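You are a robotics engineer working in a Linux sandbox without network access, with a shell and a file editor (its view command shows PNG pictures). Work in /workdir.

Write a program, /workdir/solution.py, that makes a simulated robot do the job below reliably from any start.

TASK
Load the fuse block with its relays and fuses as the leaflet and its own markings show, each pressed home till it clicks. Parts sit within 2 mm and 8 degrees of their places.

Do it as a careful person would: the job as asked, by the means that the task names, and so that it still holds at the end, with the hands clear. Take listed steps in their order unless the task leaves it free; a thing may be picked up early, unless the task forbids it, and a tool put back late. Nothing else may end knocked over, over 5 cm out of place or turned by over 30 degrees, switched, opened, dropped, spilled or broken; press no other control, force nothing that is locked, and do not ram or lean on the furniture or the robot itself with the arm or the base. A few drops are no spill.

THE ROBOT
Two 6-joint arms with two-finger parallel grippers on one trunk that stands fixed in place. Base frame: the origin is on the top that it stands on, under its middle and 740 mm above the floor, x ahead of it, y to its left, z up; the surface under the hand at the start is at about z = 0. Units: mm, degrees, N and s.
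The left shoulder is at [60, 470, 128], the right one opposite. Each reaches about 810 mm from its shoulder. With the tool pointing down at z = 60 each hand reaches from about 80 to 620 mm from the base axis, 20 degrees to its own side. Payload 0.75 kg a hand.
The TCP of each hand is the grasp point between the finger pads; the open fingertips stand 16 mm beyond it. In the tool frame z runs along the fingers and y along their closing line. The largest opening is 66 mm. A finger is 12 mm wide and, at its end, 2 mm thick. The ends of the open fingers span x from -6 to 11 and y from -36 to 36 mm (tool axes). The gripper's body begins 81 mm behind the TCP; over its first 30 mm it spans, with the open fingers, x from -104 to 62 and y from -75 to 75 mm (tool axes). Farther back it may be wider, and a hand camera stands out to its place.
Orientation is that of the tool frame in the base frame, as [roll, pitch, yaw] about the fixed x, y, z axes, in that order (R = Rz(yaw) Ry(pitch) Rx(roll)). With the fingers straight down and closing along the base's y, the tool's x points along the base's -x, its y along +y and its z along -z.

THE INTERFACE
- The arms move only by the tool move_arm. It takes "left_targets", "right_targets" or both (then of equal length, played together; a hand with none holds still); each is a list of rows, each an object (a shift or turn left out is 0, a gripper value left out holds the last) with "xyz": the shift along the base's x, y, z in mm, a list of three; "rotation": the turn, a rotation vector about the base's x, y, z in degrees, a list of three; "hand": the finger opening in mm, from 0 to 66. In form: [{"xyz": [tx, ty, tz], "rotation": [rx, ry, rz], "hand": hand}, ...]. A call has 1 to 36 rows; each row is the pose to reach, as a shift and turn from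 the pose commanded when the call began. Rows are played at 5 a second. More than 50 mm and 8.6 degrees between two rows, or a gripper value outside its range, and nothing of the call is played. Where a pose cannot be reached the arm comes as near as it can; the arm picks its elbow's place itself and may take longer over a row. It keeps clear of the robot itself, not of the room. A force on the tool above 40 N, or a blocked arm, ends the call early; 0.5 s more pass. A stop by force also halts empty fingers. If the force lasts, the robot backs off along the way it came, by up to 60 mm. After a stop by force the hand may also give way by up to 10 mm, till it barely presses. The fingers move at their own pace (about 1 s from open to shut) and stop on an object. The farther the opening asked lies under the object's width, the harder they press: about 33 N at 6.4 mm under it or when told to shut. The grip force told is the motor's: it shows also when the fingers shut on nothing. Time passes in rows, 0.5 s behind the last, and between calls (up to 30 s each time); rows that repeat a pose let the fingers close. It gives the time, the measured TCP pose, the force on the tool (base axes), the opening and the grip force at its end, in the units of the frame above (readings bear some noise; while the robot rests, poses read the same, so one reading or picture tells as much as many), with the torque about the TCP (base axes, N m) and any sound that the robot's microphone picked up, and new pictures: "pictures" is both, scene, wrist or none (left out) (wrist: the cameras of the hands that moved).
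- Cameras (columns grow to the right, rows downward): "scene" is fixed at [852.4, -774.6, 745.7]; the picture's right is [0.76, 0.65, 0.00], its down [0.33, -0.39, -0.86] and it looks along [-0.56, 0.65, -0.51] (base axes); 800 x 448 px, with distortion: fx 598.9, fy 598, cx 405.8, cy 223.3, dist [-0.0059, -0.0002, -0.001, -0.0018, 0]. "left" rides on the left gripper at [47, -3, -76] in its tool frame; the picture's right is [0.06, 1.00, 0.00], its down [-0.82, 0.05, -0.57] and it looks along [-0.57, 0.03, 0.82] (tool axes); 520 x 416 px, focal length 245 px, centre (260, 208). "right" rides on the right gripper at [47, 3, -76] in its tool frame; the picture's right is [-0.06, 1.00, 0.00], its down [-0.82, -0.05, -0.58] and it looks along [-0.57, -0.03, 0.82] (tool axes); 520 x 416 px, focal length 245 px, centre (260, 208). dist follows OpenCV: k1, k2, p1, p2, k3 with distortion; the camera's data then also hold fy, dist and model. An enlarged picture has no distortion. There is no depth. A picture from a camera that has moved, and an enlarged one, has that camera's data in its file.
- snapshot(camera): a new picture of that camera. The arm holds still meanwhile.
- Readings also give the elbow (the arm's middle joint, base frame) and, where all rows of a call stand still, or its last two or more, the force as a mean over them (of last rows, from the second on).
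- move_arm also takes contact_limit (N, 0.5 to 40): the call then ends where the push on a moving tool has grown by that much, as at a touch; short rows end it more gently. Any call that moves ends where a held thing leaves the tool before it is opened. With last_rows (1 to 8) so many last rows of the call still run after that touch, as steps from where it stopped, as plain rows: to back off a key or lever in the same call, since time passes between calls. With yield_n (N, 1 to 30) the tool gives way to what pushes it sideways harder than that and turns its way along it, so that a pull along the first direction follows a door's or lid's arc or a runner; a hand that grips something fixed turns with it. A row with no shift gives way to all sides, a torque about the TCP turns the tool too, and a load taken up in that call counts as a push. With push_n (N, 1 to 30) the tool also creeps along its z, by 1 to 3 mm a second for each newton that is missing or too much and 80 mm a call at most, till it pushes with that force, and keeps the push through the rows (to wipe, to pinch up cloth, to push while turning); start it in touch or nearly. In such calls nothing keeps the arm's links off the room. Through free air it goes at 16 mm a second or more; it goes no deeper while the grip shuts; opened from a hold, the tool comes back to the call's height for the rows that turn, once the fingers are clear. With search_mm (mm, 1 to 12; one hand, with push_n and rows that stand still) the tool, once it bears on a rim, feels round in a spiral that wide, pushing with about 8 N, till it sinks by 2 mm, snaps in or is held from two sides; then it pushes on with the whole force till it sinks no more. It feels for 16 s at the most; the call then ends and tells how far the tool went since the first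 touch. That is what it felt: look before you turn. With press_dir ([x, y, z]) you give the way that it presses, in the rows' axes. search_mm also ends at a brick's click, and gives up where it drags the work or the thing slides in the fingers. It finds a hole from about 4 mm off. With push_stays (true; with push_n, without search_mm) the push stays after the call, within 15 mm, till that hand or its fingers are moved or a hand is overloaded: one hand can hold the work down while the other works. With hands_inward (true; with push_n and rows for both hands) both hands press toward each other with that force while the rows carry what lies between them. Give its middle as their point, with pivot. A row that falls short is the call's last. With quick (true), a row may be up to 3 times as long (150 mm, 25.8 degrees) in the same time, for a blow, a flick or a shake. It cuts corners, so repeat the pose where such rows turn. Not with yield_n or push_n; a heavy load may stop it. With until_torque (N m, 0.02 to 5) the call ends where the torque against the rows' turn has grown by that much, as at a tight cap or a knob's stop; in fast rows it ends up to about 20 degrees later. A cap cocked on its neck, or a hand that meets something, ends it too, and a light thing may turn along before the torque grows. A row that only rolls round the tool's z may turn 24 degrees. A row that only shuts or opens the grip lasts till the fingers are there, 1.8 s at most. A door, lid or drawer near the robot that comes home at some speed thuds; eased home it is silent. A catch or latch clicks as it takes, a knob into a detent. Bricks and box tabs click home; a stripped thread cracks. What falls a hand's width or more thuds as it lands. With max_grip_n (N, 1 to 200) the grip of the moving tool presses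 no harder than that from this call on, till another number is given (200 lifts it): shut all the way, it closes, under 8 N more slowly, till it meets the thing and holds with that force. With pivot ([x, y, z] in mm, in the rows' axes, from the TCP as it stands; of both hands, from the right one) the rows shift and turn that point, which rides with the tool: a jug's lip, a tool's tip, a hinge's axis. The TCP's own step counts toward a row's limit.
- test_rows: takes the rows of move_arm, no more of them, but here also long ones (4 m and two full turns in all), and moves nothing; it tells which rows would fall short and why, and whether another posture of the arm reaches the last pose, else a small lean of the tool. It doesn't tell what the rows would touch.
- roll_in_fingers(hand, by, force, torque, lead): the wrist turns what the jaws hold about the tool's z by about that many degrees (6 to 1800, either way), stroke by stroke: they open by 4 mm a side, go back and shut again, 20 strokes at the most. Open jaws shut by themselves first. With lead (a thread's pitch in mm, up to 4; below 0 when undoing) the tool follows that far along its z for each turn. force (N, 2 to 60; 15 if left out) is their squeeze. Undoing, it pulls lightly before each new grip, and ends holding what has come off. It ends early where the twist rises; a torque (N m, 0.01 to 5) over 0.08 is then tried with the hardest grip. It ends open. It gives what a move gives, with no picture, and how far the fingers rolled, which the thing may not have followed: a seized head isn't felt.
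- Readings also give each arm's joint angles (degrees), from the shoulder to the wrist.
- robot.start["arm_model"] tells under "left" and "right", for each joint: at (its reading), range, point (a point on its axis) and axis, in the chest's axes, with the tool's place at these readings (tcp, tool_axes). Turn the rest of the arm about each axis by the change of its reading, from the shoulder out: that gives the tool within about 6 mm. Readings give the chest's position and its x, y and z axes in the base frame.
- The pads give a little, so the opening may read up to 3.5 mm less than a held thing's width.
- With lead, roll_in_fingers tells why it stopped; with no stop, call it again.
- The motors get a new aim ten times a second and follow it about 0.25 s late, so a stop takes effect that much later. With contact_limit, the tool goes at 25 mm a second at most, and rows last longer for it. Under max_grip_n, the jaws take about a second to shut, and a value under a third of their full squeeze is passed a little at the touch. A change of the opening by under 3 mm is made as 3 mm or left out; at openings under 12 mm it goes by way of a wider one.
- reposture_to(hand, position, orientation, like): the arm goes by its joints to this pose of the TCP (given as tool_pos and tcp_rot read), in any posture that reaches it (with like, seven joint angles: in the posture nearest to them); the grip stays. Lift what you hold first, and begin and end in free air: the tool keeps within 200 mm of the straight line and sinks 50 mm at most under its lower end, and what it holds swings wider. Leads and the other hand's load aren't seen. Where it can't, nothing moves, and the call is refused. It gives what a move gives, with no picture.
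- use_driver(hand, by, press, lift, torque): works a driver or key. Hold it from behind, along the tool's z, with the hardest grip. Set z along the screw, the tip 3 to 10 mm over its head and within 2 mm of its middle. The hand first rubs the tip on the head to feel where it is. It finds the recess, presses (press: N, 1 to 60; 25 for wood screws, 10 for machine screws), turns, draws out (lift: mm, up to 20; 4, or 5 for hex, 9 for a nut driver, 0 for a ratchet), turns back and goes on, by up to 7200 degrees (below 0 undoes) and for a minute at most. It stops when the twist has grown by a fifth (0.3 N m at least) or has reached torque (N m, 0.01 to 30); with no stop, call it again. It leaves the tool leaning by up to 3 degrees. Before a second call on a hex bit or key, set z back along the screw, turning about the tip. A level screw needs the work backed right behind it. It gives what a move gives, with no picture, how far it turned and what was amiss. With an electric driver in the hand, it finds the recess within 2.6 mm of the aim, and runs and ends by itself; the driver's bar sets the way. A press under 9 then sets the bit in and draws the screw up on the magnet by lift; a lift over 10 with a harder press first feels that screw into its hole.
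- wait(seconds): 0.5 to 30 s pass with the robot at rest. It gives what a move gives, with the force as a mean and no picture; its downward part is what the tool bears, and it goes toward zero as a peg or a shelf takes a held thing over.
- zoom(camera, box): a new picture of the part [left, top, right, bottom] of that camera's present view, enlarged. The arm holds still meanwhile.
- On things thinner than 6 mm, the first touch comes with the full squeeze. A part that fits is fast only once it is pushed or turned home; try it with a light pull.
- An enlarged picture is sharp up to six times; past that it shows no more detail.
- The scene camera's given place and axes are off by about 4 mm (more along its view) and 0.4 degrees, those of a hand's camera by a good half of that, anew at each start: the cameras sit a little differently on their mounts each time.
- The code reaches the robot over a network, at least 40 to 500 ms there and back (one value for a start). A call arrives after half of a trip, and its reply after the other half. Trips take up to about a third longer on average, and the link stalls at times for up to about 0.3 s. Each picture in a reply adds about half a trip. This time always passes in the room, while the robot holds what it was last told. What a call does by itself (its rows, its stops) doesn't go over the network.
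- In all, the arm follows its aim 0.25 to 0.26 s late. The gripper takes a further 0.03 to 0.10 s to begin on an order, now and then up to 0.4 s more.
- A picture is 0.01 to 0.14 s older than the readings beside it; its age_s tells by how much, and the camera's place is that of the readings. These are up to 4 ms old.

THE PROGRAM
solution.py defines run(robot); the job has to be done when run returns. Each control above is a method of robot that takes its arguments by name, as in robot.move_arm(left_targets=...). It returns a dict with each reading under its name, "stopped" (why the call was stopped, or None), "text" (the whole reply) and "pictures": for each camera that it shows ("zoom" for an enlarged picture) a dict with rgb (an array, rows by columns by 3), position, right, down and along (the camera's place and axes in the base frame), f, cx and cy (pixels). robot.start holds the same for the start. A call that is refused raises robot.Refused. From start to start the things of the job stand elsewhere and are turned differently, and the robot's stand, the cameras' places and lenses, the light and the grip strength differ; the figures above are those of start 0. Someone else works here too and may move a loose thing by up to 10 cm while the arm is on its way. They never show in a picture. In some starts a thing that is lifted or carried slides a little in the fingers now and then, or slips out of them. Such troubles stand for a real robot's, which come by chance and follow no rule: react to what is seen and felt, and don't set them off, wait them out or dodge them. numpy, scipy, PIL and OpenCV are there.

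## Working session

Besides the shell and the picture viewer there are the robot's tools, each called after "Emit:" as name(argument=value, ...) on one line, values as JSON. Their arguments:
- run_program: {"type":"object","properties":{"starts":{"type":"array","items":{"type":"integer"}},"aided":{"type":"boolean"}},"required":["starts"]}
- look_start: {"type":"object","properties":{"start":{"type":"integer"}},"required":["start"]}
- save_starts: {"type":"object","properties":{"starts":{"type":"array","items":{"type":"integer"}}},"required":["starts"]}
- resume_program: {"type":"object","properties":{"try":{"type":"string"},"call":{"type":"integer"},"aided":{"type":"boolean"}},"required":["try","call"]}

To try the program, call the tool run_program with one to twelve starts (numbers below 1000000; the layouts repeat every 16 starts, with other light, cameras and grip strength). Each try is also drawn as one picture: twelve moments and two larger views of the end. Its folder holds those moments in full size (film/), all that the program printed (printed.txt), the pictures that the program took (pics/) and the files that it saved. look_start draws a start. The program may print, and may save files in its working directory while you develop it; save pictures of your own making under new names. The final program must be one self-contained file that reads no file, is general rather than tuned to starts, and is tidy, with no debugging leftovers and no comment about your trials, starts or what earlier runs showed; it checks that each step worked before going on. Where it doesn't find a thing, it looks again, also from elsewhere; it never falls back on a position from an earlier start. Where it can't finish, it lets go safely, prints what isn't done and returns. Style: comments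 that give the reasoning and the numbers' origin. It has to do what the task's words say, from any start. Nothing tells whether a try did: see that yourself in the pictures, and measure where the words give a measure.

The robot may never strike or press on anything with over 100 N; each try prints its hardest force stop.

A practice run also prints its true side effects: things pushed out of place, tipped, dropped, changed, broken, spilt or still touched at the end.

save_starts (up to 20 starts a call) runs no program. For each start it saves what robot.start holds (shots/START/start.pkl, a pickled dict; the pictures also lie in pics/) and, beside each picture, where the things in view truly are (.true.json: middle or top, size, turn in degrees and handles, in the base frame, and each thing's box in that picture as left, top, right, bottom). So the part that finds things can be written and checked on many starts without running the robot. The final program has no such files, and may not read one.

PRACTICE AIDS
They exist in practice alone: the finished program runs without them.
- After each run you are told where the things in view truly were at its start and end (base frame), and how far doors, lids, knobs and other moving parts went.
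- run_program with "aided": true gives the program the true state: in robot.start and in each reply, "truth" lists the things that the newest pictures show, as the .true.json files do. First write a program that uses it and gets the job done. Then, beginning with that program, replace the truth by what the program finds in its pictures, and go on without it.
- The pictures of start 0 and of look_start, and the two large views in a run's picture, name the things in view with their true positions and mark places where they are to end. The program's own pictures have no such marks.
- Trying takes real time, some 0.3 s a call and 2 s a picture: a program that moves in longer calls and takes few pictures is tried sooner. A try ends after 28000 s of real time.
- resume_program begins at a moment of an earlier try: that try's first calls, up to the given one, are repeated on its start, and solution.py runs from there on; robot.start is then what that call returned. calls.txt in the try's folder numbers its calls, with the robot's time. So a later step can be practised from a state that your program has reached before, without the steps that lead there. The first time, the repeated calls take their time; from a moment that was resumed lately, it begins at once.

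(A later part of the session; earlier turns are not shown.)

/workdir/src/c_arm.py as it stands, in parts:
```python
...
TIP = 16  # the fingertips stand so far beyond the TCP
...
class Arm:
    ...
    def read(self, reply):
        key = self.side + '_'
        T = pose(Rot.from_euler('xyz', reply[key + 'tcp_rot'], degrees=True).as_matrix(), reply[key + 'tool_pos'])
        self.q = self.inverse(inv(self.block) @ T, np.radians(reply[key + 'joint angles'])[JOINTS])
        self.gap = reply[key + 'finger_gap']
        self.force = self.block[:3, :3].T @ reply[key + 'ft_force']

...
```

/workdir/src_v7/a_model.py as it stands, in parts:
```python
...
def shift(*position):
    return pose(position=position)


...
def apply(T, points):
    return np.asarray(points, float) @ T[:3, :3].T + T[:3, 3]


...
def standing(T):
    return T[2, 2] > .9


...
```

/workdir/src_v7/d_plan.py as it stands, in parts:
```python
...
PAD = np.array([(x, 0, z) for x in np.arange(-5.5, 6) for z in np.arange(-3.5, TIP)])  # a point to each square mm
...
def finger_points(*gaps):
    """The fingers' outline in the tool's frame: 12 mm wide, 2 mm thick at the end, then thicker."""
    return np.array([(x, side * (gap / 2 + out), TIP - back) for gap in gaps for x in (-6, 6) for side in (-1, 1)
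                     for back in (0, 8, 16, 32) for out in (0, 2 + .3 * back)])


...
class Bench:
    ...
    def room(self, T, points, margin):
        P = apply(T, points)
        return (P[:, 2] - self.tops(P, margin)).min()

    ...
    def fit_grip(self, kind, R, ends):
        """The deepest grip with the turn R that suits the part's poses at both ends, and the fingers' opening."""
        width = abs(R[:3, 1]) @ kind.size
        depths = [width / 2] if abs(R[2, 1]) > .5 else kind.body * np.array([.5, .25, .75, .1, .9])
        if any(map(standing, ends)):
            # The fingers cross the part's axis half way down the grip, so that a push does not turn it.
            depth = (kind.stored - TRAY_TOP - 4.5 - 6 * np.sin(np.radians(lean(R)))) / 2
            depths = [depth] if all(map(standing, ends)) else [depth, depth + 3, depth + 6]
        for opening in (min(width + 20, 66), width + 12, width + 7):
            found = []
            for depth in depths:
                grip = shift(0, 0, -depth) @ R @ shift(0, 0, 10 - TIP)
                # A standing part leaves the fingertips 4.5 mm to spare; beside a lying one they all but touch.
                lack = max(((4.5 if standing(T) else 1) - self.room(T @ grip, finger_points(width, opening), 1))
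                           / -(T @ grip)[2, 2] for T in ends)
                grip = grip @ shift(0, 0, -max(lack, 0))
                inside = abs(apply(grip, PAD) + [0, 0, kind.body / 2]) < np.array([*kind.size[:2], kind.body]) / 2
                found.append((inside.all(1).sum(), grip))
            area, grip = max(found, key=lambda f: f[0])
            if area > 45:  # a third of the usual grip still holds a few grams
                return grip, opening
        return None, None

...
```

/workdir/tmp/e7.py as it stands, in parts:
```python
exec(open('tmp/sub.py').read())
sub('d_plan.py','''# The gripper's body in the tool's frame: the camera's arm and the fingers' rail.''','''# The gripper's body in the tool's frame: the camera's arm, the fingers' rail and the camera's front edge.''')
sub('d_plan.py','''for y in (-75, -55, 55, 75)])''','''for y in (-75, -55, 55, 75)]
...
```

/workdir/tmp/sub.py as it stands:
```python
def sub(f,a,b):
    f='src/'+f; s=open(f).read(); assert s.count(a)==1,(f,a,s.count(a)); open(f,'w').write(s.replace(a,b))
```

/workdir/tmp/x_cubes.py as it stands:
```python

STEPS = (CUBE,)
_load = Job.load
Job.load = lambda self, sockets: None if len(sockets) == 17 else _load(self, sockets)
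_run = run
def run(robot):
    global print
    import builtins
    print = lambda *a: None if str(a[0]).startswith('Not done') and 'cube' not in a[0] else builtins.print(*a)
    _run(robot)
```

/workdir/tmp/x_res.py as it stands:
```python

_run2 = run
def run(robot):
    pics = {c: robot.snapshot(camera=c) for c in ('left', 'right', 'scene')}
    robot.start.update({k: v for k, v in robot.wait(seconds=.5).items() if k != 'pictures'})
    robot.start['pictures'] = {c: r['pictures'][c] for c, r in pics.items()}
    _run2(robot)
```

```bash
cd /workdir && ls runs | tail -8; ls runs/041*; cat runs/041*/log.txt | cut -c1-200 | head -230
```

```text
038_start83
038_start84
038_start85
038_start86
038_start87
039_start83
040_start83
041_start83
calls.txt
film
film.png
log.pkl
log.txt
pics
printed.txt
solution.py
   7 confirm scene 45
  12   deck 34 [10.43  1.14 -2.56] [ 2.64 -0.86  2.99] 10
  14   deck 33 [-0.11 -0.17  0.  ] [0.11 0.03 0.15] 10
  21   deck 22 [ 3.12  8.44 -0.49] [ 2.74 -1.51 -2.85] 10
  23   deck 23 [-0.05 -0.16 -0.1 ] [ 0.11 -0.    0.  ] 10
  31 stock blue maxi fuse 60 [277.    74.33  36.1 ] [ 52.  78. 124.]
  31 stock red maxi fuse 50 [223.    34.67  36.1 ] [161.  46.  39.]
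  31 stock red cartridge fuse 50 [277.    -5.33  37.1 ] [150.  51.  41.]
  31 stock yellow maxi fuse 20 [277.    34.67  36.1 ] [194. 140.  23.]
  31 stock blue cartridge fuse 20 [222.67 -84.67  37.1 ] [ 86.  94. 133.]
  31 stock green cartridge fuse 40 [223.33  -5.    37.1 ] [ 69. 105.  58.]
  31 stock orange maxi fuse 40 [223.33  74.67  36.1 ] [185.  83.  31.]
  31 stock pink cartridge fuse 30 [276.67 -45.    37.1 ] [185.  97. 105.]
  31 stock pink cartridge fuse 30 [223.   -44.67  37.1 ] [187. 100. 107.]
  31 stock yellow cartridge fuse 60 [276.67 -85.    37.1 ] [197. 146.  43.]
  39 stock green micro relay FOG [-277.   -82.3   40.2] [51. 96. 53.]
  39 stock black micro relay WIPE [-277.33  -31.97   40.2 ] [38. 36. 32.]
  39 stock black cube relay FAN [-277.33   18.17   40.2 ] [33. 30. 26.]
  39 stock blue cube relay MAIN [-223.    18.5   40.2] [35. 54. 90.]
  39 stock white micro relay HORN [-223.    -31.97   40.2 ] [144. 134. 116.]
  39 stock grey cube relay PUMP [-277.67   68.5    40.2 ] [84. 79. 72.]
  39 stock brown cube relay START [-228.67   56.5    40.2 ] [86. 59. 42.]
  41 == brown cube relay START right lean 2.0 goal [93.  50.  73.3  0.   0.   0. ]
  44   part 0.79 [-231.68   56.74   45.2 ] [ 0.86 -5.61 -7.75]
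  44   grip miss [ 3.65 -0.71 31.98]
  46   part 0.71 [-232.54   56.84   45.69] [ 1.14 -5.04 -8.41]
  46   grip miss [ 0.19  0.1  24.06]
  48   part 0.58 [-233.14   55.98   45.91] [ 1.77 -4.18 -9.43]
  48   grip miss [0.78 2.47 3.6 ]
  50   part 0.57 [-233.01   56.     45.72] [ 1.68 -4.23 -9.44]
  50   grip miss [1.14 2.76 2.81]
  52   part 0.58 [-232.86   56.01   45.55] [ 1.66 -4.16 -9.49]
  52   grip miss [1.26 2.74 2.78]
  54   part 0.58 [-232.9    56.07   45.58] [ 1.73 -4.17 -9.42]
  54   grip miss [1.56 3.01 2.12]
  56   part 0.58 [-233.     56.11   45.72] [ 1.79 -4.09 -9.46]
  56   grip miss [1.58 2.98 1.93]
  58   part 0.56 [-233.03   56.1    45.63] [ 1.74 -4.02 -9.52]
  58   grip miss [1.28 2.97 1.82]
  59 TROUBLE the fingers could not be brought round it
  61 SEARCH brown cube relay START [-230.65   59.69   51.84]
  62   move miss [-0.39 -5.4   0.03] [ 0.8  -0.01  0.01  0.74 -0.1  -0.21] [0 0 0 0 1 1]
  63   move miss [ 0.95 -5.14  0.32] [ 0.52 -0.24  0.25  0.76  0.32 -0.46] [0 1 0 0 1 0]
  65 stock brown cube relay START [-228.33   55.83   40.2 ] [100.  70.  52.]
  69   read at [-228.33   55.83   27.2 ] 0.94 [-223.66   60.53   40.38] [ 33.78 -14.68  -4.12]
  71   read at [-228.33   55.83   27.2 ] 0.95 [-225.09   56.11   40.69] [ 33.31 -14.84  -4.32]
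  71   lean [  3.24   0.28   0.49  33.14 -14.77  -4.3 ]
  73 == brown cube relay START right lean 36.46 goal [93.  50.  73.3  0.   0.   0. ]
  76   part 0.96 [-229.97   53.88   37.01] [ 32.96 -14.53  -4.7 ]
  76   grip miss [ 2.06  3.48 37.73]
  78   part 0.96 [-230.11   54.33   36.9 ] [ 32.23 -14.5   -4.8 ]
  78   grip miss [ 0.98 -2.06 24.13]
  79   ! stopped in row 4 (right hand): the force on the tool changed by as much as was asked; the commanded pose now lies on the row's line, as far along as the tool got [] [-3.46 -0.68 11.4 ] 47.1
  80   move miss [  1.67 -17.88  24.53] [ 4.54  2.51  3.67  3.04 -6.72 -2.18] [1 1 1 1 0 0]
  80 TROUBLE something is in the way of the fingers
  82 SEARCH brown cube relay START [-231.2    32.83   67.17]
  88   outline 0.58 [-228.98   57.02   32.5 ] [-61.86  73.72  61.86]
  93   read at [-231.2    32.83   52.2 ] 0.84 [-225.13   64.81   36.39] [59.77 45.17 17.65]
  95   read at [-231.2    32.83   52.2 ] 0.93 [-225.19   55.53   40.18] [ 34.99 -14.9   -4.18]
  95   FOUND [-0. -0.] [-225.19   55.53   40.18] [ 34.99 -14.9   -4.18]
  97 == brown cube relay START right lean 41.45 goal [93.  50.  73.3  0.   0.   0. ]
 102   part 0.96 [-230.55   53.81   37.12] [ 32.8  -14.22  -4.76]
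 102   grip miss [ 5.62  2.76 38.74]
 104   part 0.96 [-230.71   54.01   36.81] [ 32.74 -14.19  -4.77]
 104   grip miss [-1.12 -0.54 23.05]
 105   ! stopped in row 5 (right hand): the force on the tool changed by as much as was asked; the commanded pose now lies on the row's line, as far along as the tool got [] [-5.54 -0.94  9.8 ] 34.5
 106   move miss [ -0.66 -15.03  21.57] [ 3.58  3.63  3.03  4.98 -5.42 -4.19] [1 1 1 1 0 0]
 106 TROUBLE something is in the way of the fingers
 108 SEARCH brown cube relay START [-236.58   35.78   63.41]
 114   outline 0.56 [-229.41   57.45   32.5 ] [-61.86  73.72  61.86]
 119   read at [-236.58   35.78   52.2 ] 0.85 [-224.88   64.94   36.39] [60.33 40.27 16.1 ]
 121   read at [-236.58   35.78   52.2 ] 0.93 [-225.41   55.48   40.52] [ 34.8  -14.42  -4.07]
 121   FOUND [-0. -0.] [-225.41   55.48   40.52] [ 34.8  -14.42  -4.07]
 123 == brown cube relay START right lean 45.39 goal [93.  50.  73.3  0.   0.   0. ]
 128   part 0.96 [-231.24   54.02   36.6 ] [ 32.84 -13.91  -4.73]
 128   grip miss [ 6.19  2.15 38.57]
 130   part 0.96 [-231.13   54.28   36.42] [ 32.9  -14.05  -4.7 ]
 130   grip miss [-0.41  0.01 24.94]
 131   ! stopped in row 4 (right hand): the force on the tool passed its limit at 56 N (the readings are from after the stop) [reset] [] [-0.75  0.64  4.7 ] 39.5
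 132   move miss [ -1.75 -17.38  26.1 ] [ 4.94  5.    3.79  8.06 -6.84 -7.78] [1 1 1 1 0 0]
 132 TROUBLE something is in the way of the fingers
 134 SEARCH brown cube relay START [-240.2    35.31   65.07]
 140   outline 0.59 [-229.24   56.93   32.5 ] [-61.86  73.72  61.86]
 145   read at [-240.2    35.31   52.2 ] 0.85 [-224.7    64.79   36.22] [59.69 38.75 15.57]
 147   read at [-240.2    35.31   52.2 ] 0.93 [-225.82   55.68   40.28] [ 34.4  -14.18  -3.86]
 147   FOUND [-0. -0.] [-225.82   55.68   40.28] [ 34.4  -14.18  -3.86]
 149 == brown cube relay START right lean 37.2 goal [93.  50.  73.3  0.   0.   0. ]
 152   part 0.96 [-230.09   53.89   36.85] [ 32.8  -14.69  -4.78]
 152   grip miss [ 6.14  1.79 38.76]
 154   part 0.96 [-229.93   54.48   36.94] [ 32.38 -14.7   -4.84]
 154   grip miss [-0.61  1.   23.4 ]
 155   ! stopped in row 4 (right hand): the force on the tool changed by as much as was asked; the commanded pose now lies on the row's line, as far along as the tool got [] [-2.78 -0.42  8.2 ] 47.3
 156   move miss [  0.33 -13.49  23.49] [ 3.24  2.64  3.57  3.67 -6.58 -3.07] [1 1 1 1 0 0]
 156 TROUBLE something is in the way of the fingers
 158 SEARCH brown cube relay START [-232.76   36.65   67.25]
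 164   outline 0.55 [-228.95   57.3    32.5 ] [-61.86  73.72  61.86]
 169   read at [-232.76   36.65   52.2 ] 0.84 [-224.83   64.4    36.7 ] [58.96 42.42 16.81]
 171   read at [-232.76   36.65   52.2 ] 0.93 [-225.13   55.92   40.33] [ 34.9  -14.9   -4.27]
 171   FOUND [-0. -0.] [-225.13   55.92   40.33] [ 34.9  -14.9   -4.27]
 173 == grey cube relay PUMP right lean 0.0 goal [-31.   50.   73.3   0.    0.    0. ]
 176   part 0.93 [-278.26   68.92   41.49] [-0.06 -0.17  0.23]
 176   grip miss [ 1.27 -1.11 34.2 ]
 178   part 0.93 [-278.12   68.76   41.32] [-0.19 -0.26  0.23]
 178   grip miss [ 0.92  0.21 23.5 ]
 180   part 0.93 [-278.05   68.79   41.08] [-0.08 -0.12  0.21]
 180   grip miss [ 1.15 -0.38  1.58]
 182   held 0.92 [ 0.6  -4.71  0.89] [0.02 0.43 0.31] 
 186   deck 3 [ 0.8  -0.33  0.09] [-0.04 -0.1  -0.01] 2
 187   held 0.93 [-0.07 -0.01  0.11] [-0.01  0.13 -0.08] 
 187   hover [ 0.89 -0.92 41.77] [ 0.02  0.55 -0.08]
 189   deck 4 [-0.    0.08 -0.02] [ 0.01  0.12 -0.05] 2
 190   held 0.93 [-0.03  0.    0.04] [-0.03  0.05 -0.03] 
 190   hover [-1.2   1.44 15.22] [-0.06  0.63 -0.06]
 192   deck 5 [ 0.06 -0.11 -0.3 ] [-0.   -0.07 -0.02] 2
 193   held 0.92 [ 0.05 -0.01 -0.07] [-0.   -0.08  0.01] 
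 193   hover [-0.28  0.24  2.48] [-0.    0.39 -0.18]
 194   !  ['the right tool went since the first touch: [0.0, -0.2, -3.0]'] [-5.35  0.48 10.9 ] 26.8
 197   deck 5 [0.1  0.39 0.31] [ 0.02 -0.04  0.18] 2
 198   held 0.93 [ 0.06 -0.    0.04] [ 0.04  0.42 -0.27] 
 198   no click, tips -6.35 [ 0.26 -0.09 -6.06] [-0.07  0.17 -0.17]
 199   press 8 [ 0.18  1.52 12.5 ] [0.22 0.06 0.38] 0.28
 200   press 14 [ 0.2   1.32 18.5 ] [ 0.13  0.04 -0.2 ] 0.18
 201   !  ['heard: snap'] [ 4.93  1.09 15.9 ] 26.8
 201   press 19 [ 4.93  1.09 15.9 ] [ 0.32  0.14 -3.12] 0.47
 205   deck 6 [-0.26 -0.22  0.16] [-0.02  0.04 -0.06] 2
 206   part 0.93 [-30.52  49.95  73.49] [ 0.01  0.27 -0.21]
 206   result grey cube relay PUMP clicked True proud 0.19
 208 == black cube relay FAN right lean 0.0 goal [-93.   50.   73.3   0.    0.    0. ]
 212   part 0.93 [-277.23   19.28   40.83] [0.63 0.39 0.19]
 212   grip miss [ 1.06 -2.39 35.49]
 214   part 0.93 [-276.82   19.09   40.66] [0.59 0.19 0.11]
 214   grip miss [-0.16 -0.18 24.74]
 216   part 0.93 [-277.16   19.23   40.69] [0.55 0.13 0.07]
 216   grip miss [ 2.6  -0.33  0.16]
 218   part 0.93 [-276.76   19.18   40.75] [0.44 0.   0.15]
 218   grip miss [-1.09 -0.58 -1.2 ]
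 223   deck 3 [-0.01  0.36  0.29] [0.02 0.   0.22] 2
 224   held 0.94 [ 0.2  -0.64  0.19] [ 0.52 -0.08 -0.23] 
 224   hover [ 0.3   0.34 46.04] [0.76 0.02 0.23]
 226   deck 3 [ 0.44 -0.2  -0.81] [ 0.03 -0.01 -0.33] 2
 227   held 0.93 [ 0.03  0.   -0.06] [ 0.05  0.02 -0.01] 
 227   hover [-0.04  1.39 19.64] [ 0.06 -0.05 -0.27]
 229   deck 2 [-0.18  0.12 -0.01] [0.01 0.03 0.06] 2
 230   held 0.93 [ 0.02 -0.   -0.04] [ 0.02 -0.05 -0.01] 
 230   hover [-0.49  0.32  4.25] [ 0.02 -0.08 -0.38]
 231   !  ['the right tool went since the first touch: [0.0, 0.1, -3.3]'] [-3.5   2.33  9.3 ] 26.8
 234   deck 2 [0.06 0.14 0.41] [ 0.01 -0.07 -0.04] 2
 235   held 0.93 [-0.   -0.02  4.84] [-0.    0.2  -0.02] SLID
 235   no click, tips -11.56 [ 0.7   0.15 -6.41] [ 0.14 -0.07  0.2 ]
 236   press 8 [ 0.77  0.46 19.2 ] [-0.32  0.16  3.14] 0.53
 237   !  ['heard: snap'] [ 1.85 -0.56 19.3 ] 26.8
 237   press 14 [ 1.85 -0.56 19.3 ] [-0.18 -0.16  1.55] 0.41
 241   deck 3 [-0.11 -0.25 -0.04] [-0.02  0.08 -0.02] 2
 242   part 0.93 [-93.11  50.11  72.19] [0.53 0.05 0.3 ]
 242   result black cube relay FAN clicked True proud -1.11
 244 == blue cube relay MAIN right lean 0.0 goal [-277.33   18.17   40.2     0.      0.      0.  ]
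 250   part 0.92 [-225.8    24.64   41.12] [ 0.24  0.05 -0.09]
 250   grip miss [ 1.29 -5.38 33.52]
 252   part 0.92 [-225.89   24.8    40.91] [ 0.62  0.19 -0.15]
 252   grip miss [-0.67  0.36 24.46]
 254   part 0.92 [-226.05   24.64   41.03] [ 0.5   0.25 -0.16]
 254   grip miss [-0.25  0.62  1.14]
 260   pocket 0.92 [-3.73  4.84]
 262   held 0.92 [ 0.16 -0.02  0.25] [0.58 0.11 0.05] 
 262   hover [-1.9   0.29 29.24] [ 0.62  0.21 -0.  ]
 264   held 0.92 [-0.01 -0.01 -0.03] [-0.    0.02 -0.  ] 
 264   hover [ 0.76 -0.06 19.47] [ 0.2  -0.15 -0.12]
 266   held 0.92 [0.   0.01 0.02] [ 0.09 -0.02 -0.01] 
 266   hover [0.06 0.27 4.09] [ 0.19 -0.25 -0.09]
 267   !  ['the right tool went since the first touch: [-0.5, -1.9, 0.2]'] [ 0.91 -0.13 13.1 ] 26.8
 268   stood [ -0.78  -0.51 -13.98]
 272 == blue cube relay MAIN right lean 0.0 goal [31.  50.  73.3  0.   0.   0. ]
 278   part 0.91 [-277.9    18.5    41.28] [-0.11 -0.04 -0.09]
 278   grip miss [-4.52  5.58 34.44]
 280   part 0.92 [-277.39   18.42   41.06] [ 0.08 -0.19 -0.1 ]
 280   grip miss [ 1.51  0.43 24.77]
 282   part 0.91 [-277.67   18.54   41.73] [-0.01 -0.15 -0.16]
 282   grip miss [ 0.82 -0.58  0.91]
 286   move miss [ 1.74  4.57 -9.47] [-0.55 -1.12  0.01  0.03  0.5  -0.32] [1 1 0 1 1 1]
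 288   deck 2 [0.15 0.01 0.41] [-0.02 -0.02  0.1 ] 2
 289   held 0.91 [ 0.55 -0.54  0.7 ] [-0.04 -0.07  0.09] 
 289   hover [ 1.47  3.9  32.62] [0.   0.82 0.43]
 290   move miss [-1.36  0.7  -5.29] [-0.05 -0.33 -0.49 -0.08  0.32  0.17] [0 0 1 1 0 0]
 291   no deck 0
 292   held 0.92 [-0.01 -0.02  0.01] [-0.01 -0.05 -0.02] 
 292   hover [-1.64  0.73 12.72] [0.08 0.45 0.19]
 294   deck 5 [0.11 0.13 0.21] [ 0.02  0.13 -0.13] 2
 295   held 0.92 [ 0.01  0.01 -0.02] [ 0.01 -0.04 -0.02] 
 295   hover [-0.45 -1.01  0.96] [-0.21  0.63 -0.23]
 296   move miss [ 0.59  0.13 -5.2 ] [-0.02 -0.48 -0.23  0.01  0.6   0.29] [0 0 1 1 0 0]
 297   deck 4 [-0.11  0.04  0.29] [-0.01  0.09  0.03] 2
 298   held 0.92 [-0.03 -0.    0.04] [-0.01  0.03 -0.02] 
 298   hover [ 0.33  0.15 -0.86] [-0.03  0.24  0.32]
 299   ! stopped in row 1 (right hand): it sank and bears again, or is held from two sides [reset] ['the right tool went since the first touch: [0.0, -1.2, -3.3]'] [ 1.57 -0.78  4.6 ] 26.8
 302   deck 6 [-0.04 -0.09 -0.32] [ 0.   -0.03 -0.03] 2
 303   held 0.91 [ 0.1  -0.04  0.36] [ 0.1   1.07 -0.27] 
 303   no click, tips -5.93 [ 0.31  0.12 -5.78] [ 0.1   0.59 -0.26]
 304   press 8 [ 0.73 -0.34 19.5 ] [ 0.08 -0.11  0.05] 0.17
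 305   press 14 [ 2.23  0.98 16.7 ] [-0.15  0.06 -0.76] 0.12
 306   !  ['heard: snap'] [ 3.67 -0.71 18.4 ] 26.8
 306   press 19 [ 3.67 -0.71 18.4 ] [-0.15  0.03 -3.64] 0.06
 310   deck 4 [ 0.17 -0.07  0.03] [-0.   -0.16 -0.03] 2
 311   part 0.92 [31.29 50.05 72.92] [ 0.17 -0.33  0.04]
 311   result blue cube relay MAIN clicked True proud -0.38
```

```bash
cd /workdir && cat tmp/map.py tmp/tl.py tmp/dr.py; cat src/z_debug.py; cat build.py
```

```text
import sys,glob,os
d=sys.argv[1]; a,b=int(sys.argv[2]),int(sys.argv[3])
pics=iter(sorted((int(os.path.basename(p).split('_')[0]) for p in glob.glob(d+'/pics/*.png') if '/000_' not in p)))
o=[]
for l in open(d+'/calls.txt'):
    n,t,_,k=l.split()[:4]; p=next(pics) if k in('zoom','snapshot') else ''
    if a<=int(n)<=b: o.append(f'{n}{k[0]}{p}')
print(' '.join(o))
import sys,cv2,numpy as np,glob
d=sys.argv[1]; ims=[]
for n in sys.argv[2:]:
    p=glob.glob(f'{d}/pics/{int(n):03d}_*.png')[0]; im=cv2.resize(cv2.imread(p),(400,320)); cv2.putText(im,n,(5,22),0,.7,(0,255,0),2); ims.append(im)
while len(ims)%4: ims.append(0*ims[0])
cv2.imwrite('tmp/a.png',np.vstack([np.hstack(ims[i:i+4]) for i in range(0,len(ims),4)]))
"""per dropped part, one line of events: dr.py GLOB"""
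import sys,re,glob
for r in sorted(glob.glob(sys.argv[1])):
    ev={};cur=None;order=[]
    for l in open(r+'/log.txt'):
        t=re.sub(r'\s+',' ',l.strip()); t=re.sub(r'(\d)\.\d*',r'\1',t).replace('[ ','[').replace(' ]',']')
        m=re.match(r'(\d+) (==|SEARCH|DROPPED \w) (\w+ \w+ \w+ \w+)(.*)',t)
        if m:
            cur=m.group(3); e=ev.setdefault(cur,[])
            if m.group(2)[0]=='D':
                if cur not in order: order.append(cur); e.clear()
                e.append(m.group(1)+m.group(2)[-1]+''.join(re.findall(r'\[[-\d ]+\]',m.group(4))[:2]))
            elif m.group(2)=='==':
                g=re.search(r'goal (.*)',t).group(1); z=None if g=='None' else int(g.strip('[]').split()[2])
                e.append(m.group(1)+('tumble' if z is None else 'SOCK' if z>55 else 'pocket' if z>33 else 'lay'))
        elif cur and 'FOUND' in t: ev[cur].append('F'+t.split('FOUND ')[1])
        elif cur and 'TROUBLE' in t:
            x='!'+' '.join(t.split()[2:6])
            if not (ev[cur] and re.match(r'\d+[ABC]\[',ev[cur][-1])): ev[cur].append(x)
            if cur not in order: order.append(cur)
        elif cur and 'result' in t and 'True' in t: ev[cur].append('OK')
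    print(r[5:])
    for p in order:
        e=ev[p]; print(' ',p.replace(' fuse','').replace(' relay',''),' '.join(e[:9]),('... +%d '%(len(e)-9)+e[-1]) if len(e)>9 else '')


import pickle, time, sys
np.set_printoptions(precision=2, suppress=True, linewidth=200)
LOG = []; LINES = []
def log(*a):
    LINES.append(f'{Recorder.calls:4d} ' + ' '.join(str(round(float(x), 2)) if isinstance(x, (float, np.floating)) else str(x) for x in a))
def keep(**k):
    if 'view' in k:
        v = k.pop('view'); k['pic'] = dict(jpg=cv2.imencode('.png', getattr(v, 'raw', v.rgb))[1], f=v.f, cx=v.centre[0], cy=v.centre[1])
    k['call'] = Recorder.calls; LOG.append(k)
def remark(arm, reply):
    note = [l for l in reply['text'].split('\n') if not l.startswith(('left_', 'right_', 'chest', 't:', 'stopped', 'stops so far')) and 'joints allow' not in l]
    if note or reply['stopped']: log('  !', (reply['stopped'] or '').replace('; the commanded pose is now the measured one', ' [reset]'), note, arm.force, arm.gap)
class Recorder:
    calls = 0
    def __init__(s, r): s.r = r; s.start = r.start; s.Refused = r.Refused; s.t0 = time.time(); LOG.append(dict(kind='start', r=r.start))
    def __getattr__(s, n):
        def call(**k):
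            r = getattr(s.r, n)(**k); Recorder.calls += 1
            LOG.append(dict(kind=n, args=k, call=Recorder.calls, r={a: b for a, b in r.items() if a != 'pictures'})); return r
        return call
    def save(s):
        open('log.txt', 'w').write('\n'.join(LINES) + '\n'); pickle.dump(LOG, open('log.pkl', 'wb'))
import sys,glob,re
src=''.join(open(f).read() for f in sorted(glob.glob('src/[a-y]_*.py')))
if 'final' in sys.argv:
    src=''.join(l for l in src.splitlines(True) if not l.rstrip().endswith('#D'))
else: src+=open('src/z_debug.py').read()
for extra in sys.argv[1:]:
    if extra.endswith('.py'): src+=open(extra).read()
compile(src,'solution.py','exec'); open('solution.py','w').write(src); print(len(src.splitlines()),'lines')
```

```bash
cd /workdir && head -3 runs/041*/calls.txt; python tmp/map.py runs/041_start83 130 145; ls runs/041*/pics | head -60 | tr '\n' ' '
```

```text
1 0.8 s reposture_to
2 2.0 s move_arm
3 5.1 s move_arm
070_left.json 070_left.png 071_right.json 071_right.png 072_scene.json 072_scene.png 079_scene.json 079_scene.png 080_zoom.json 080_zoom.png 081_zoom.json 081_zoom.png 087_left.json 087_left.png 089_left.json 089_left.png 098_right.json 098_right.png 101_right.json 101_right.png 110_zoom.json 110_zoom.png 111_zoom.json 111_zoom.png 119_zoom.json 119_zoom.png 120_zoom.json 120_zoom.png 126_zoom.json 126_zoom.png 128_zoom.json 128_zoom.png 130_zoom.json 130_zoom.png 133_zoom.json 133_zoom.png 135_zoom.json 135_zoom.png 137_zoom.json 137_zoom.png 139_zoom.json 139_zoom.png 141_zoom.json 141_zoom.png 143_scene.json 143_scene.png 144_right.json 144_right.png 147_zoom.json 147_zoom.png 148_zoom.json 148_zoom.png 153_zoom.json 153_zoom.png 155_zoom.json 155_zoom.png 161_zoom.json 161_zoom.png 163_zoom.json 163_zoom.png Traceback (most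 recent call last):
  File "/workdir/tmp/map.py", line 6, in <module>
    n,t,_,k=l.split()[:4]; p=next(pics) if k in('zoom','snapshot') else ''
                             ~~~~^^^^^^
StopIteration
```

```bash
cd /workdir && ls runs/041*/pics/*scene.png; python - <<'E'
import cv2,glob,numpy as np
d='runs/041_start83/pics/'
sc=sorted(glob.glob(d+'*scene.png'))
p=sc[3]; n=int(p.split('/')[-1][:3])
a=cv2.imread(p); b=cv2.imread(d+f'{n+1:03d}_right.png')
a=cv2.resize(a,None,fx=1.5,fy=1.5); b=cv2.resize(b,None,fx=1.6,fy=1.6)
H=max(a.shape[0],b.shape[0])
pad=lambda x: np.vstack([x,np.zeros((H-x.shape[0],x.shape[1],3),np.uint8)])
cv2.imwrite('tmp/a.png',np.hstack([pad(a),pad(b)]))
E
```

```text
runs/041_start83/pics/072_scene.png
runs/041_start83/pics/079_scene.png
runs/041_start83/pics/143_scene.png
runs/041_start83/pics/166_scene.png
runs/041_start83/pics/195_scene.png
runs/041_start83/pics/224_scene.png
runs/041_start83/pics/250_scene.png
```

View /workdir/tmp/a.png

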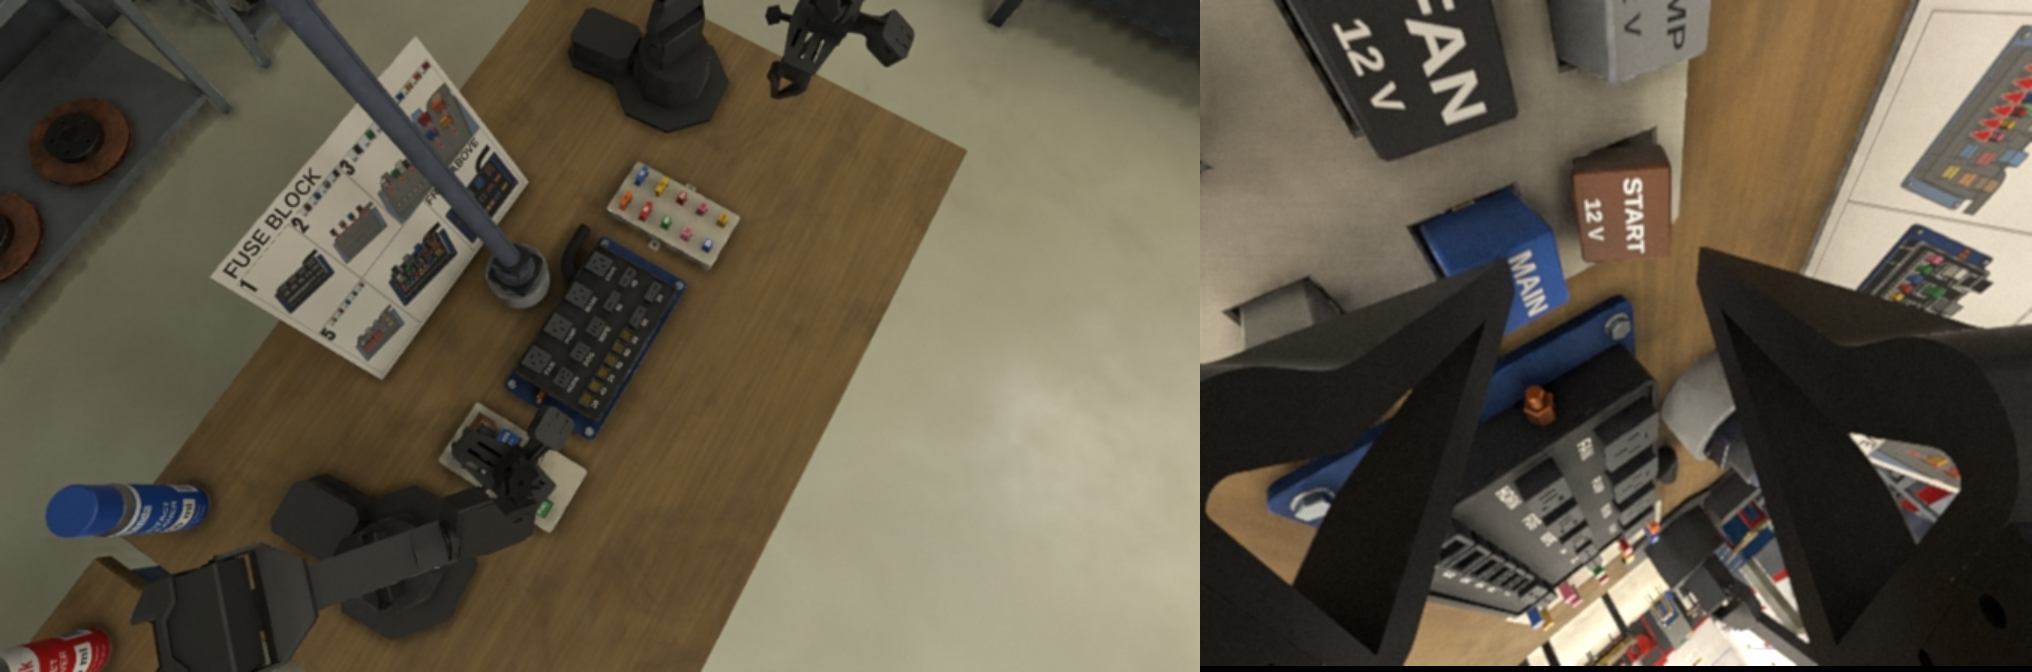

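```bash
cd /workdir && cat tmp/sub.py && python - <<'E'
exec(open('tmp/sub.py').read())
sub('d_plan.py', """                     for back in (0, 8, 16, 32) for out""", """                     for back in (0, 4, 8, 16, 24, 32) for out""")
sub('d_plan.py', """            found = []
            for depth in depths:
                grip = shift(0, 0, -depth) @ R @ shift(0, 0, 10 - TIP)
                # A standing part leaves the fingertips 4.5 mm to spare; beside a lying one they all but touch.
                lack = max(((4.5 if standing(T) else 1) - self.room(T @ grip, finger_points(width, opening), 1))
                           / -(T @ grip)[2, 2] for T in ends)
                grip = grip @ shift(0, 0, -max(lack, 0))
                inside = abs(apply(grip, PAD) + [0, 0, kind.body / 2]) < np.array([*kind.size[:2], kind.body]) / 2
                found.append((inside.all(1).sum(), grip))
""", """            found, fingers = [], finger_points(width, opening)
            for depth in depths:
                grip = shift(0, 0, -depth) @ R @ shift(0, 0, 10 - TIP)
                # A standing part leaves the fingertips 4.5 mm to spare; beside a lying one they all but touch.
                lack = max(((4.5 if standing(T) else 1) - self.room(T @ grip, fingers, 1)) / -(T @ grip)[2, 2] for T in ends)
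                grip = grip @ shift(0, 0, -max(lack, 0))
                free = all(self.room(T @ grip, fingers, 1) > 0 for T in ends)  # a leaning finger may still cross a neighbour
                inside = abs(apply(grip, PAD) + [0, 0, kind.body / 2]) < np.array([*kind.size[:2], kind.body]) / 2
                found.append((inside.all(1).sum() * free, grip))
""")
E
python build.py tmp/x_cubes.py tmp/x_res.py
```

```text
def sub(f,a,b):
    f='src/'+f; s=open(f).read(); assert s.count(a)==1,(f,a,s.count(a)); open(f,'w').write(s.replace(a,b))
1723 lines
```

Emit:
resume_program(try="038_start83", call=54, aided=true)

```text
start 83: the program ran to its end; ended at 631 s after 327 calls; force stops 0; side effects: none; picture: runs/042_start83/film.png
truly, at the start (base frame, mm): black cube relay middle [113.0, -300.0, 22.0], turned 85.0 degrees; grey cube relay middle [63.0, -296.0, 22.0], turned 85.0 degrees; blue cube relay middle [117.0, -247.0, 22.0], turned 85.0 degrees; brown cube relay middle [67.0, -242.0, 22.0], turned 85.0 degrees; green micro relay middle [212.0, -309.0, 22.0], turned 85.0 degrees; red maxi fuse middle [139.0, 199.0, 20.0], turned 85.0 degrees; orange maxi fuse middle [99.0, 202.0, 20.0], turned 85.0 degrees; yellow maxi fuse middle [143.0, 253.0, 20.0], turned 85.0 degrees; blue maxi fuse middle [103.0, 256.0, 20.0], turned 85.0 degrees; pink cartridge fuse middle [218.0, 193.0, 24.0], turned 85.0 degrees; green cartridge fuse middle [179.0, 196.0, 24.0], turned 85.0 degrees; blue cartridge fuse middle [258.0, 189.0, 24.0], turned 85.0 degrees; red cartridge fuse middle [183.0, 250.0, 24.0], turned 85.0 degrees; yellow cartridge fuse middle [263.0, 243.0, 24.0], turned 85.0 degrees; pink cartridge fuse middle [223.0, 246.0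, 24.0], turned 85.0 degrees
truly, at the end (base frame, mm): black cube relay middle [99.0, -115.0, 55.0], turned 85.0 degrees; grey cube relay middle [104.0, -53.0, 55.0], turned 85.0 degrees; blue cube relay middle [109.0, 9.0, 55.0], turned 85.0 degrees; brown cube relay middle [114.0, 71.0, 55.0], turned 85.0 degrees; white micro relay middle [167.0, -251.0, 22.0], turned 85.0 degrees; green micro relay middle [212.0, -309.0, 22.0], turned 85.0 degrees; black micro relay middle [162.0, -305.0, 22.0], turned 85.0 degrees; red maxi fuse middle [139.0, 199.0, 20.0], turned 85.0 degrees; orange maxi fuse middle [99.0, 202.0, 20.0], turned 85.0 degrees; yellow maxi fuse middle [143.0, 253.0, 20.0], turned 85.0 degrees; blue maxi fuse middle [103.0, 256.0, 20.0], turned 85.0 degrees; pink cartridge fuse middle [218.0, 193.0, 24.0], turned 85.0 degrees; green cartridge fuse middle [179.0, 196.0, 24.0], turned 85.0 degrees; blue cartridge fuse middle [258.0, 189.0, 24.0], turned 85.0 degrees; red cartridge fuse middle [183.0, 250.0, 24.0], turned 85.0 degrees; yellow cartridge fuse middle [263.0, 243.0, 24.0], turned 85.0 degrees
brown cube relay START: the fingers did not close on it
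```

```bash
cd /workdir && grep -v -E "stock|deck|held|hover|press " runs/042*/log.txt | cut -c1-170 | head -120
```

```text
   7 confirm scene 45
  41 == brown cube relay START right lean 2.0 goal [93.  50.  73.3  0.   0.   0. ]
  44   part 0.78 [-232.11   56.67   45.05] [ 1.07 -5.44 -7.76]
  44   grip miss [ 2.95  0.18 32.24]
  46   part 0.71 [-233.12   56.91   45.52] [ 1.17 -5.01 -8.3 ]
  46   grip miss [ 0.   -0.09 24.24]
  48   part 0.58 [-233.37   55.99   45.5 ] [ 1.7  -4.17 -9.42]
  48   grip miss [1.44 2.44 3.72]
  50   part 0.56 [-233.43   56.03   45.46] [ 1.6  -4.13 -9.38]
  50   grip miss [1.52 2.71 3.14]
  52   part 0.58 [-233.32   55.97   45.33] [ 1.65 -4.2  -9.3 ]
  52   grip miss [1.55 2.52 3.14]
  54   part 0.58 [-233.42   56.01   45.35] [ 1.66 -4.26 -9.4 ]
  54   grip miss [1.48 2.4  3.05]
  56   part 0.58 [-233.48   55.94   45.42] [ 1.73 -4.23 -9.3 ]
  56   grip miss [1.43 2.17 2.97]
  58 TROUBLE the fingers did not close on it
  60 SEARCH brown cube relay START [-230.86   59.95   52.42]
  66   outline 0.54 [-229.38   56.84   32.5 ] [-58.11  75.73  58.11]
  71   read at [-230.86   59.95   30.5 ] 0.94 [-223.46   57.19   40.14] [ 42.33 -13.85  -5.06]
  73   read at [-230.86   59.95   30.5 ] 0.94 [-225.52   53.02   40.23] [ 41.71 -13.45  -5.05]
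  73   FOUND [-0. -0.] [-225.52   53.02   40.23] [ 41.71 -13.45  -5.05]
  75 == grey cube relay PUMP right lean 0.0 goal [-31.   50.   73.3   0.    0.    0. ]
  78   part 0.92 [-278.6    68.85   40.92] [-0.03 -0.24  0.3 ]
  78   grip miss [ 1.33 -1.   33.35]
  80   part 0.93 [-278.77   68.74   40.86] [-0.08 -0.31  0.25]
  80   grip miss [ 1.65  0.62 24.89]
  82   part 0.93 [-278.86   68.65   41.14] [-0.12 -0.13  0.2 ]
  82   grip miss [ 0.43 -0.25  1.5 ]
 100   no click, tips -6.77 [ 0.37 -0.42 -6.68] [-0.44  0.97  0.03]
 103   !  ['heard: snap'] [ 4.71  0.07 20.  ] 26.9
 108   part 0.93 [-30.85  49.85  73.5 ] [ 0.17 -0.1  -0.15]
 108   result grey cube relay PUMP clicked True proud 0.2
 110 == black cube relay FAN right lean 0.0 goal [-93.   50.   73.3   0.    0.    0. ]
 114   part 0.93 [-277.26   19.61   40.55] [0.58 0.3  0.24]
 114   grip miss [-0.5  -0.62 35.96]
 116   part 0.93 [-276.9    19.61   40.43] [0.55 0.16 0.19]
 116   grip miss [-1.51 -0.29 24.91]
 118   part 0.93 [-277.14   19.55   40.72] [0.46 0.14 0.2 ]
 118   grip miss [ 0.72  0.01 -0.14]
 138   no click, tips -4.77 [ 0.15  0.13 -3.83] [-0.12  6.19 -0.06]
 143   !  ['heard: snap'] [ 6.67 -0.67 18.9 ] 26.8
 148   part 0.93 [-93.48  50.2   73.61] [ 0.41 -1.31  0.23]
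 148   result black cube relay FAN clicked True proud 0.31
 150 == blue cube relay MAIN right lean 0.0 goal [-277.33   18.17   40.2     0.      0.      0.  ]
 156   part 0.92 [-226.79   24.26   41.21] [ 0.42  0.1  -0.12]
 156   grip miss [ 3.06 -7.01 35.05]
 158   part 0.92 [-226.81   24.4    40.89] [ 0.64  0.26 -0.12]
 158   grip miss [ 0.81 -0.46 25.39]
 160   part 0.92 [-226.86   24.24   40.89] [ 0.43  0.11 -0.2 ]
 160   grip miss [0.53 1.86 0.89]
 166   pocket 0.92 [-3.3   5.62]
 177   !  ['the right tool went since the first touch: [-3.6, -3.3, -4.3]'] [-16.19  -1.99  18.5 ] 26.8
 178   stood [  0.61   1.39 -14.49]
 182 == brown cube relay START right lean 12.69 goal [-240.   -178.     14.      1.57    0.      0.  ]
 186   part 0.91 [-231.96   60.95   39.59] [ 42.3  -13.1   -5.19]
 186   grip miss [ 5.99 -7.08 35.67]
 188   part 0.91 [-231.92   60.86   39.19] [ 42.37 -13.06  -5.24]
 188   grip miss [-0.53 -0.27 25.74]
 189   grip miss [-0.49 -1.18 -2.34]
 201 == blue cube relay MAIN right lean 0.0 goal [31.  50.  73.3  0.   0.   0. ]
 203   !  ['right hand out of reach, approached as far as the arm can: row 7 (row 7: joint 5 at its end (1 is at the shoulder); short by 7.0 mm and 0.0 degrees)'] [-0.62 
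 204   move miss [ 0.93 -0.89 -4.98] [-0.01 -0.12 -0.74  0.17  0.96 -0.01] [0 0 0 1 1 1]
 208   part 0.91 [-276.25   21.16   41.51] [ 0.09  0.02 -0.13]
 208   grip miss [-1.89  7.38 33.78]
 210   part 0.92 [-276.12   21.18   41.02] [ 0.05 -0.26 -0.13]
 210   grip miss [ 0.42  1.83 24.47]
 212   part 0.92 [-276.01   20.93   41.21] [ 0.07 -0.26 -0.13]
 212   grip miss [-1.   -1.24  0.44]
 216   move miss [-0.15  4.11 -5.94] [-0.42 -0.63 -0.12 -0.16  0.1  -0.63] [1 1 0 1 1 1]
 219   move miss [-0.85 -3.11 -6.11] [ 0.3  -0.66 -0.11  0.18  0.02  0.29] [0 1 1 0 0 0]
 225   !  ['the right tool went since the first touch: [0.0, -0.9, -3.6]'] [16.14  3.89  7.2 ] 26.8
 229   no click, tips -6.7 [ 0.42  0.29 -6.55] [-0.15 -0.26 -0.02]
 232   !  ['heard: snap'] [ 1.39 -1.09 19.8 ] 26.8
 237   part 0.92 [30.97 50.16 73.17] [-0.02 -0.75 -0.02]
 237   result blue cube relay MAIN clicked True proud -0.13
 239 == brown cube relay START right lean 44.0 goal [-223.33   18.5    40.2     0.      0.      3.14]
 244   !  ['right hand out of reach, approached as far as the arm can: row 2 (row 2: joint 5 at its end (1 is at the shoulder); short by 14.0 mm and 2.0 degrees)'] [-0.78
 245   move miss [ 15.77 -11.75 157.23] [  0.37   5.73  23.11  -8.05 -22.25 -14.25] [1 1 1 0 0 0]
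 246   grip miss [ 1.28 -0.59 32.1 ]
 247   grip miss [-0.11  0.87 21.92]
 249   part 0.9 [-240.34 -177.43   14.25] [89.65  0.37  0.33]
 249   grip miss [-1.2  -0.4  -4.79]
 251   part 0.91 [-240.62 -177.51   13.82] [89.61  0.42  0.2 ]
 251   grip miss [ 0.9  -3.17 -1.3 ]
 256   !  ['right hand out of reach, approached as far as the arm can: row 6 (row 6: joint 5 at its end (1 is at the shoulder); short by 20.0 mm and 2.0 degrees)'] [-0.55
 257   move miss [  0.09   0.63 -27.93] [-0.14  0.61 -6.04  2.09  1.37  2.95] [0 1 0 1 1 1]
 262   pocket 0.88 [-5.25  1.27]
 269   !  ['the right tool went since the first touch: [-4.6, -0.6, -4.2]'] [ 0.41 -0.17  8.1 ] 26.8
 270   stood [ -1.36   4.12 -15.62]
 273   test right hand would fall short: row 2, 3, 4 (row 2: joint 6 at its end (1 is at the shoulder); short by 3.0 mm and 30.0 degrees; another posture of the arm reach
 274 == brown cube relay START right lean 2.0 goal [93.  50.  73.3  0.   0.   0. ]
 282   part 0.96 [-223.02   28.27   41.73] [  -0.03    0.75 -178.85]
 282   grip miss [ 0.7  -9.03 32.83]
 284   part 0.95 [-222.95   28.12   41.42] [  -0.21    0.84 -178.93]
 284   grip miss [ 0.45 -0.05 24.48]
 286   part 0.96 [-223.33   27.97   41.42] [  -0.04    0.79 -178.94]
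 286   grip miss [0.08 1.77 0.41]
 293   move miss [ 1.6   2.06 -6.7 ] [-0.25 -1.12  0.76  0.1  -0.26  0.03] [1 1 1 0 0 1]
 312   no click, tips -3.83 [-0.43  0.12 -3.76] [-0.21  0.22  0.31]
 316   !  ['heard: snap'] [ 8.07  0.64 24.1 ] 26.8
 321   part 0.96 [92.15 50.21 74.44] [-0.63 -0.82  0.1 ]
 321   result brown cube relay START clicked True proud 1.14
```

```bash
cd /workdir && python build.py tmp/x_low.py
```

```text
1749 lines
```

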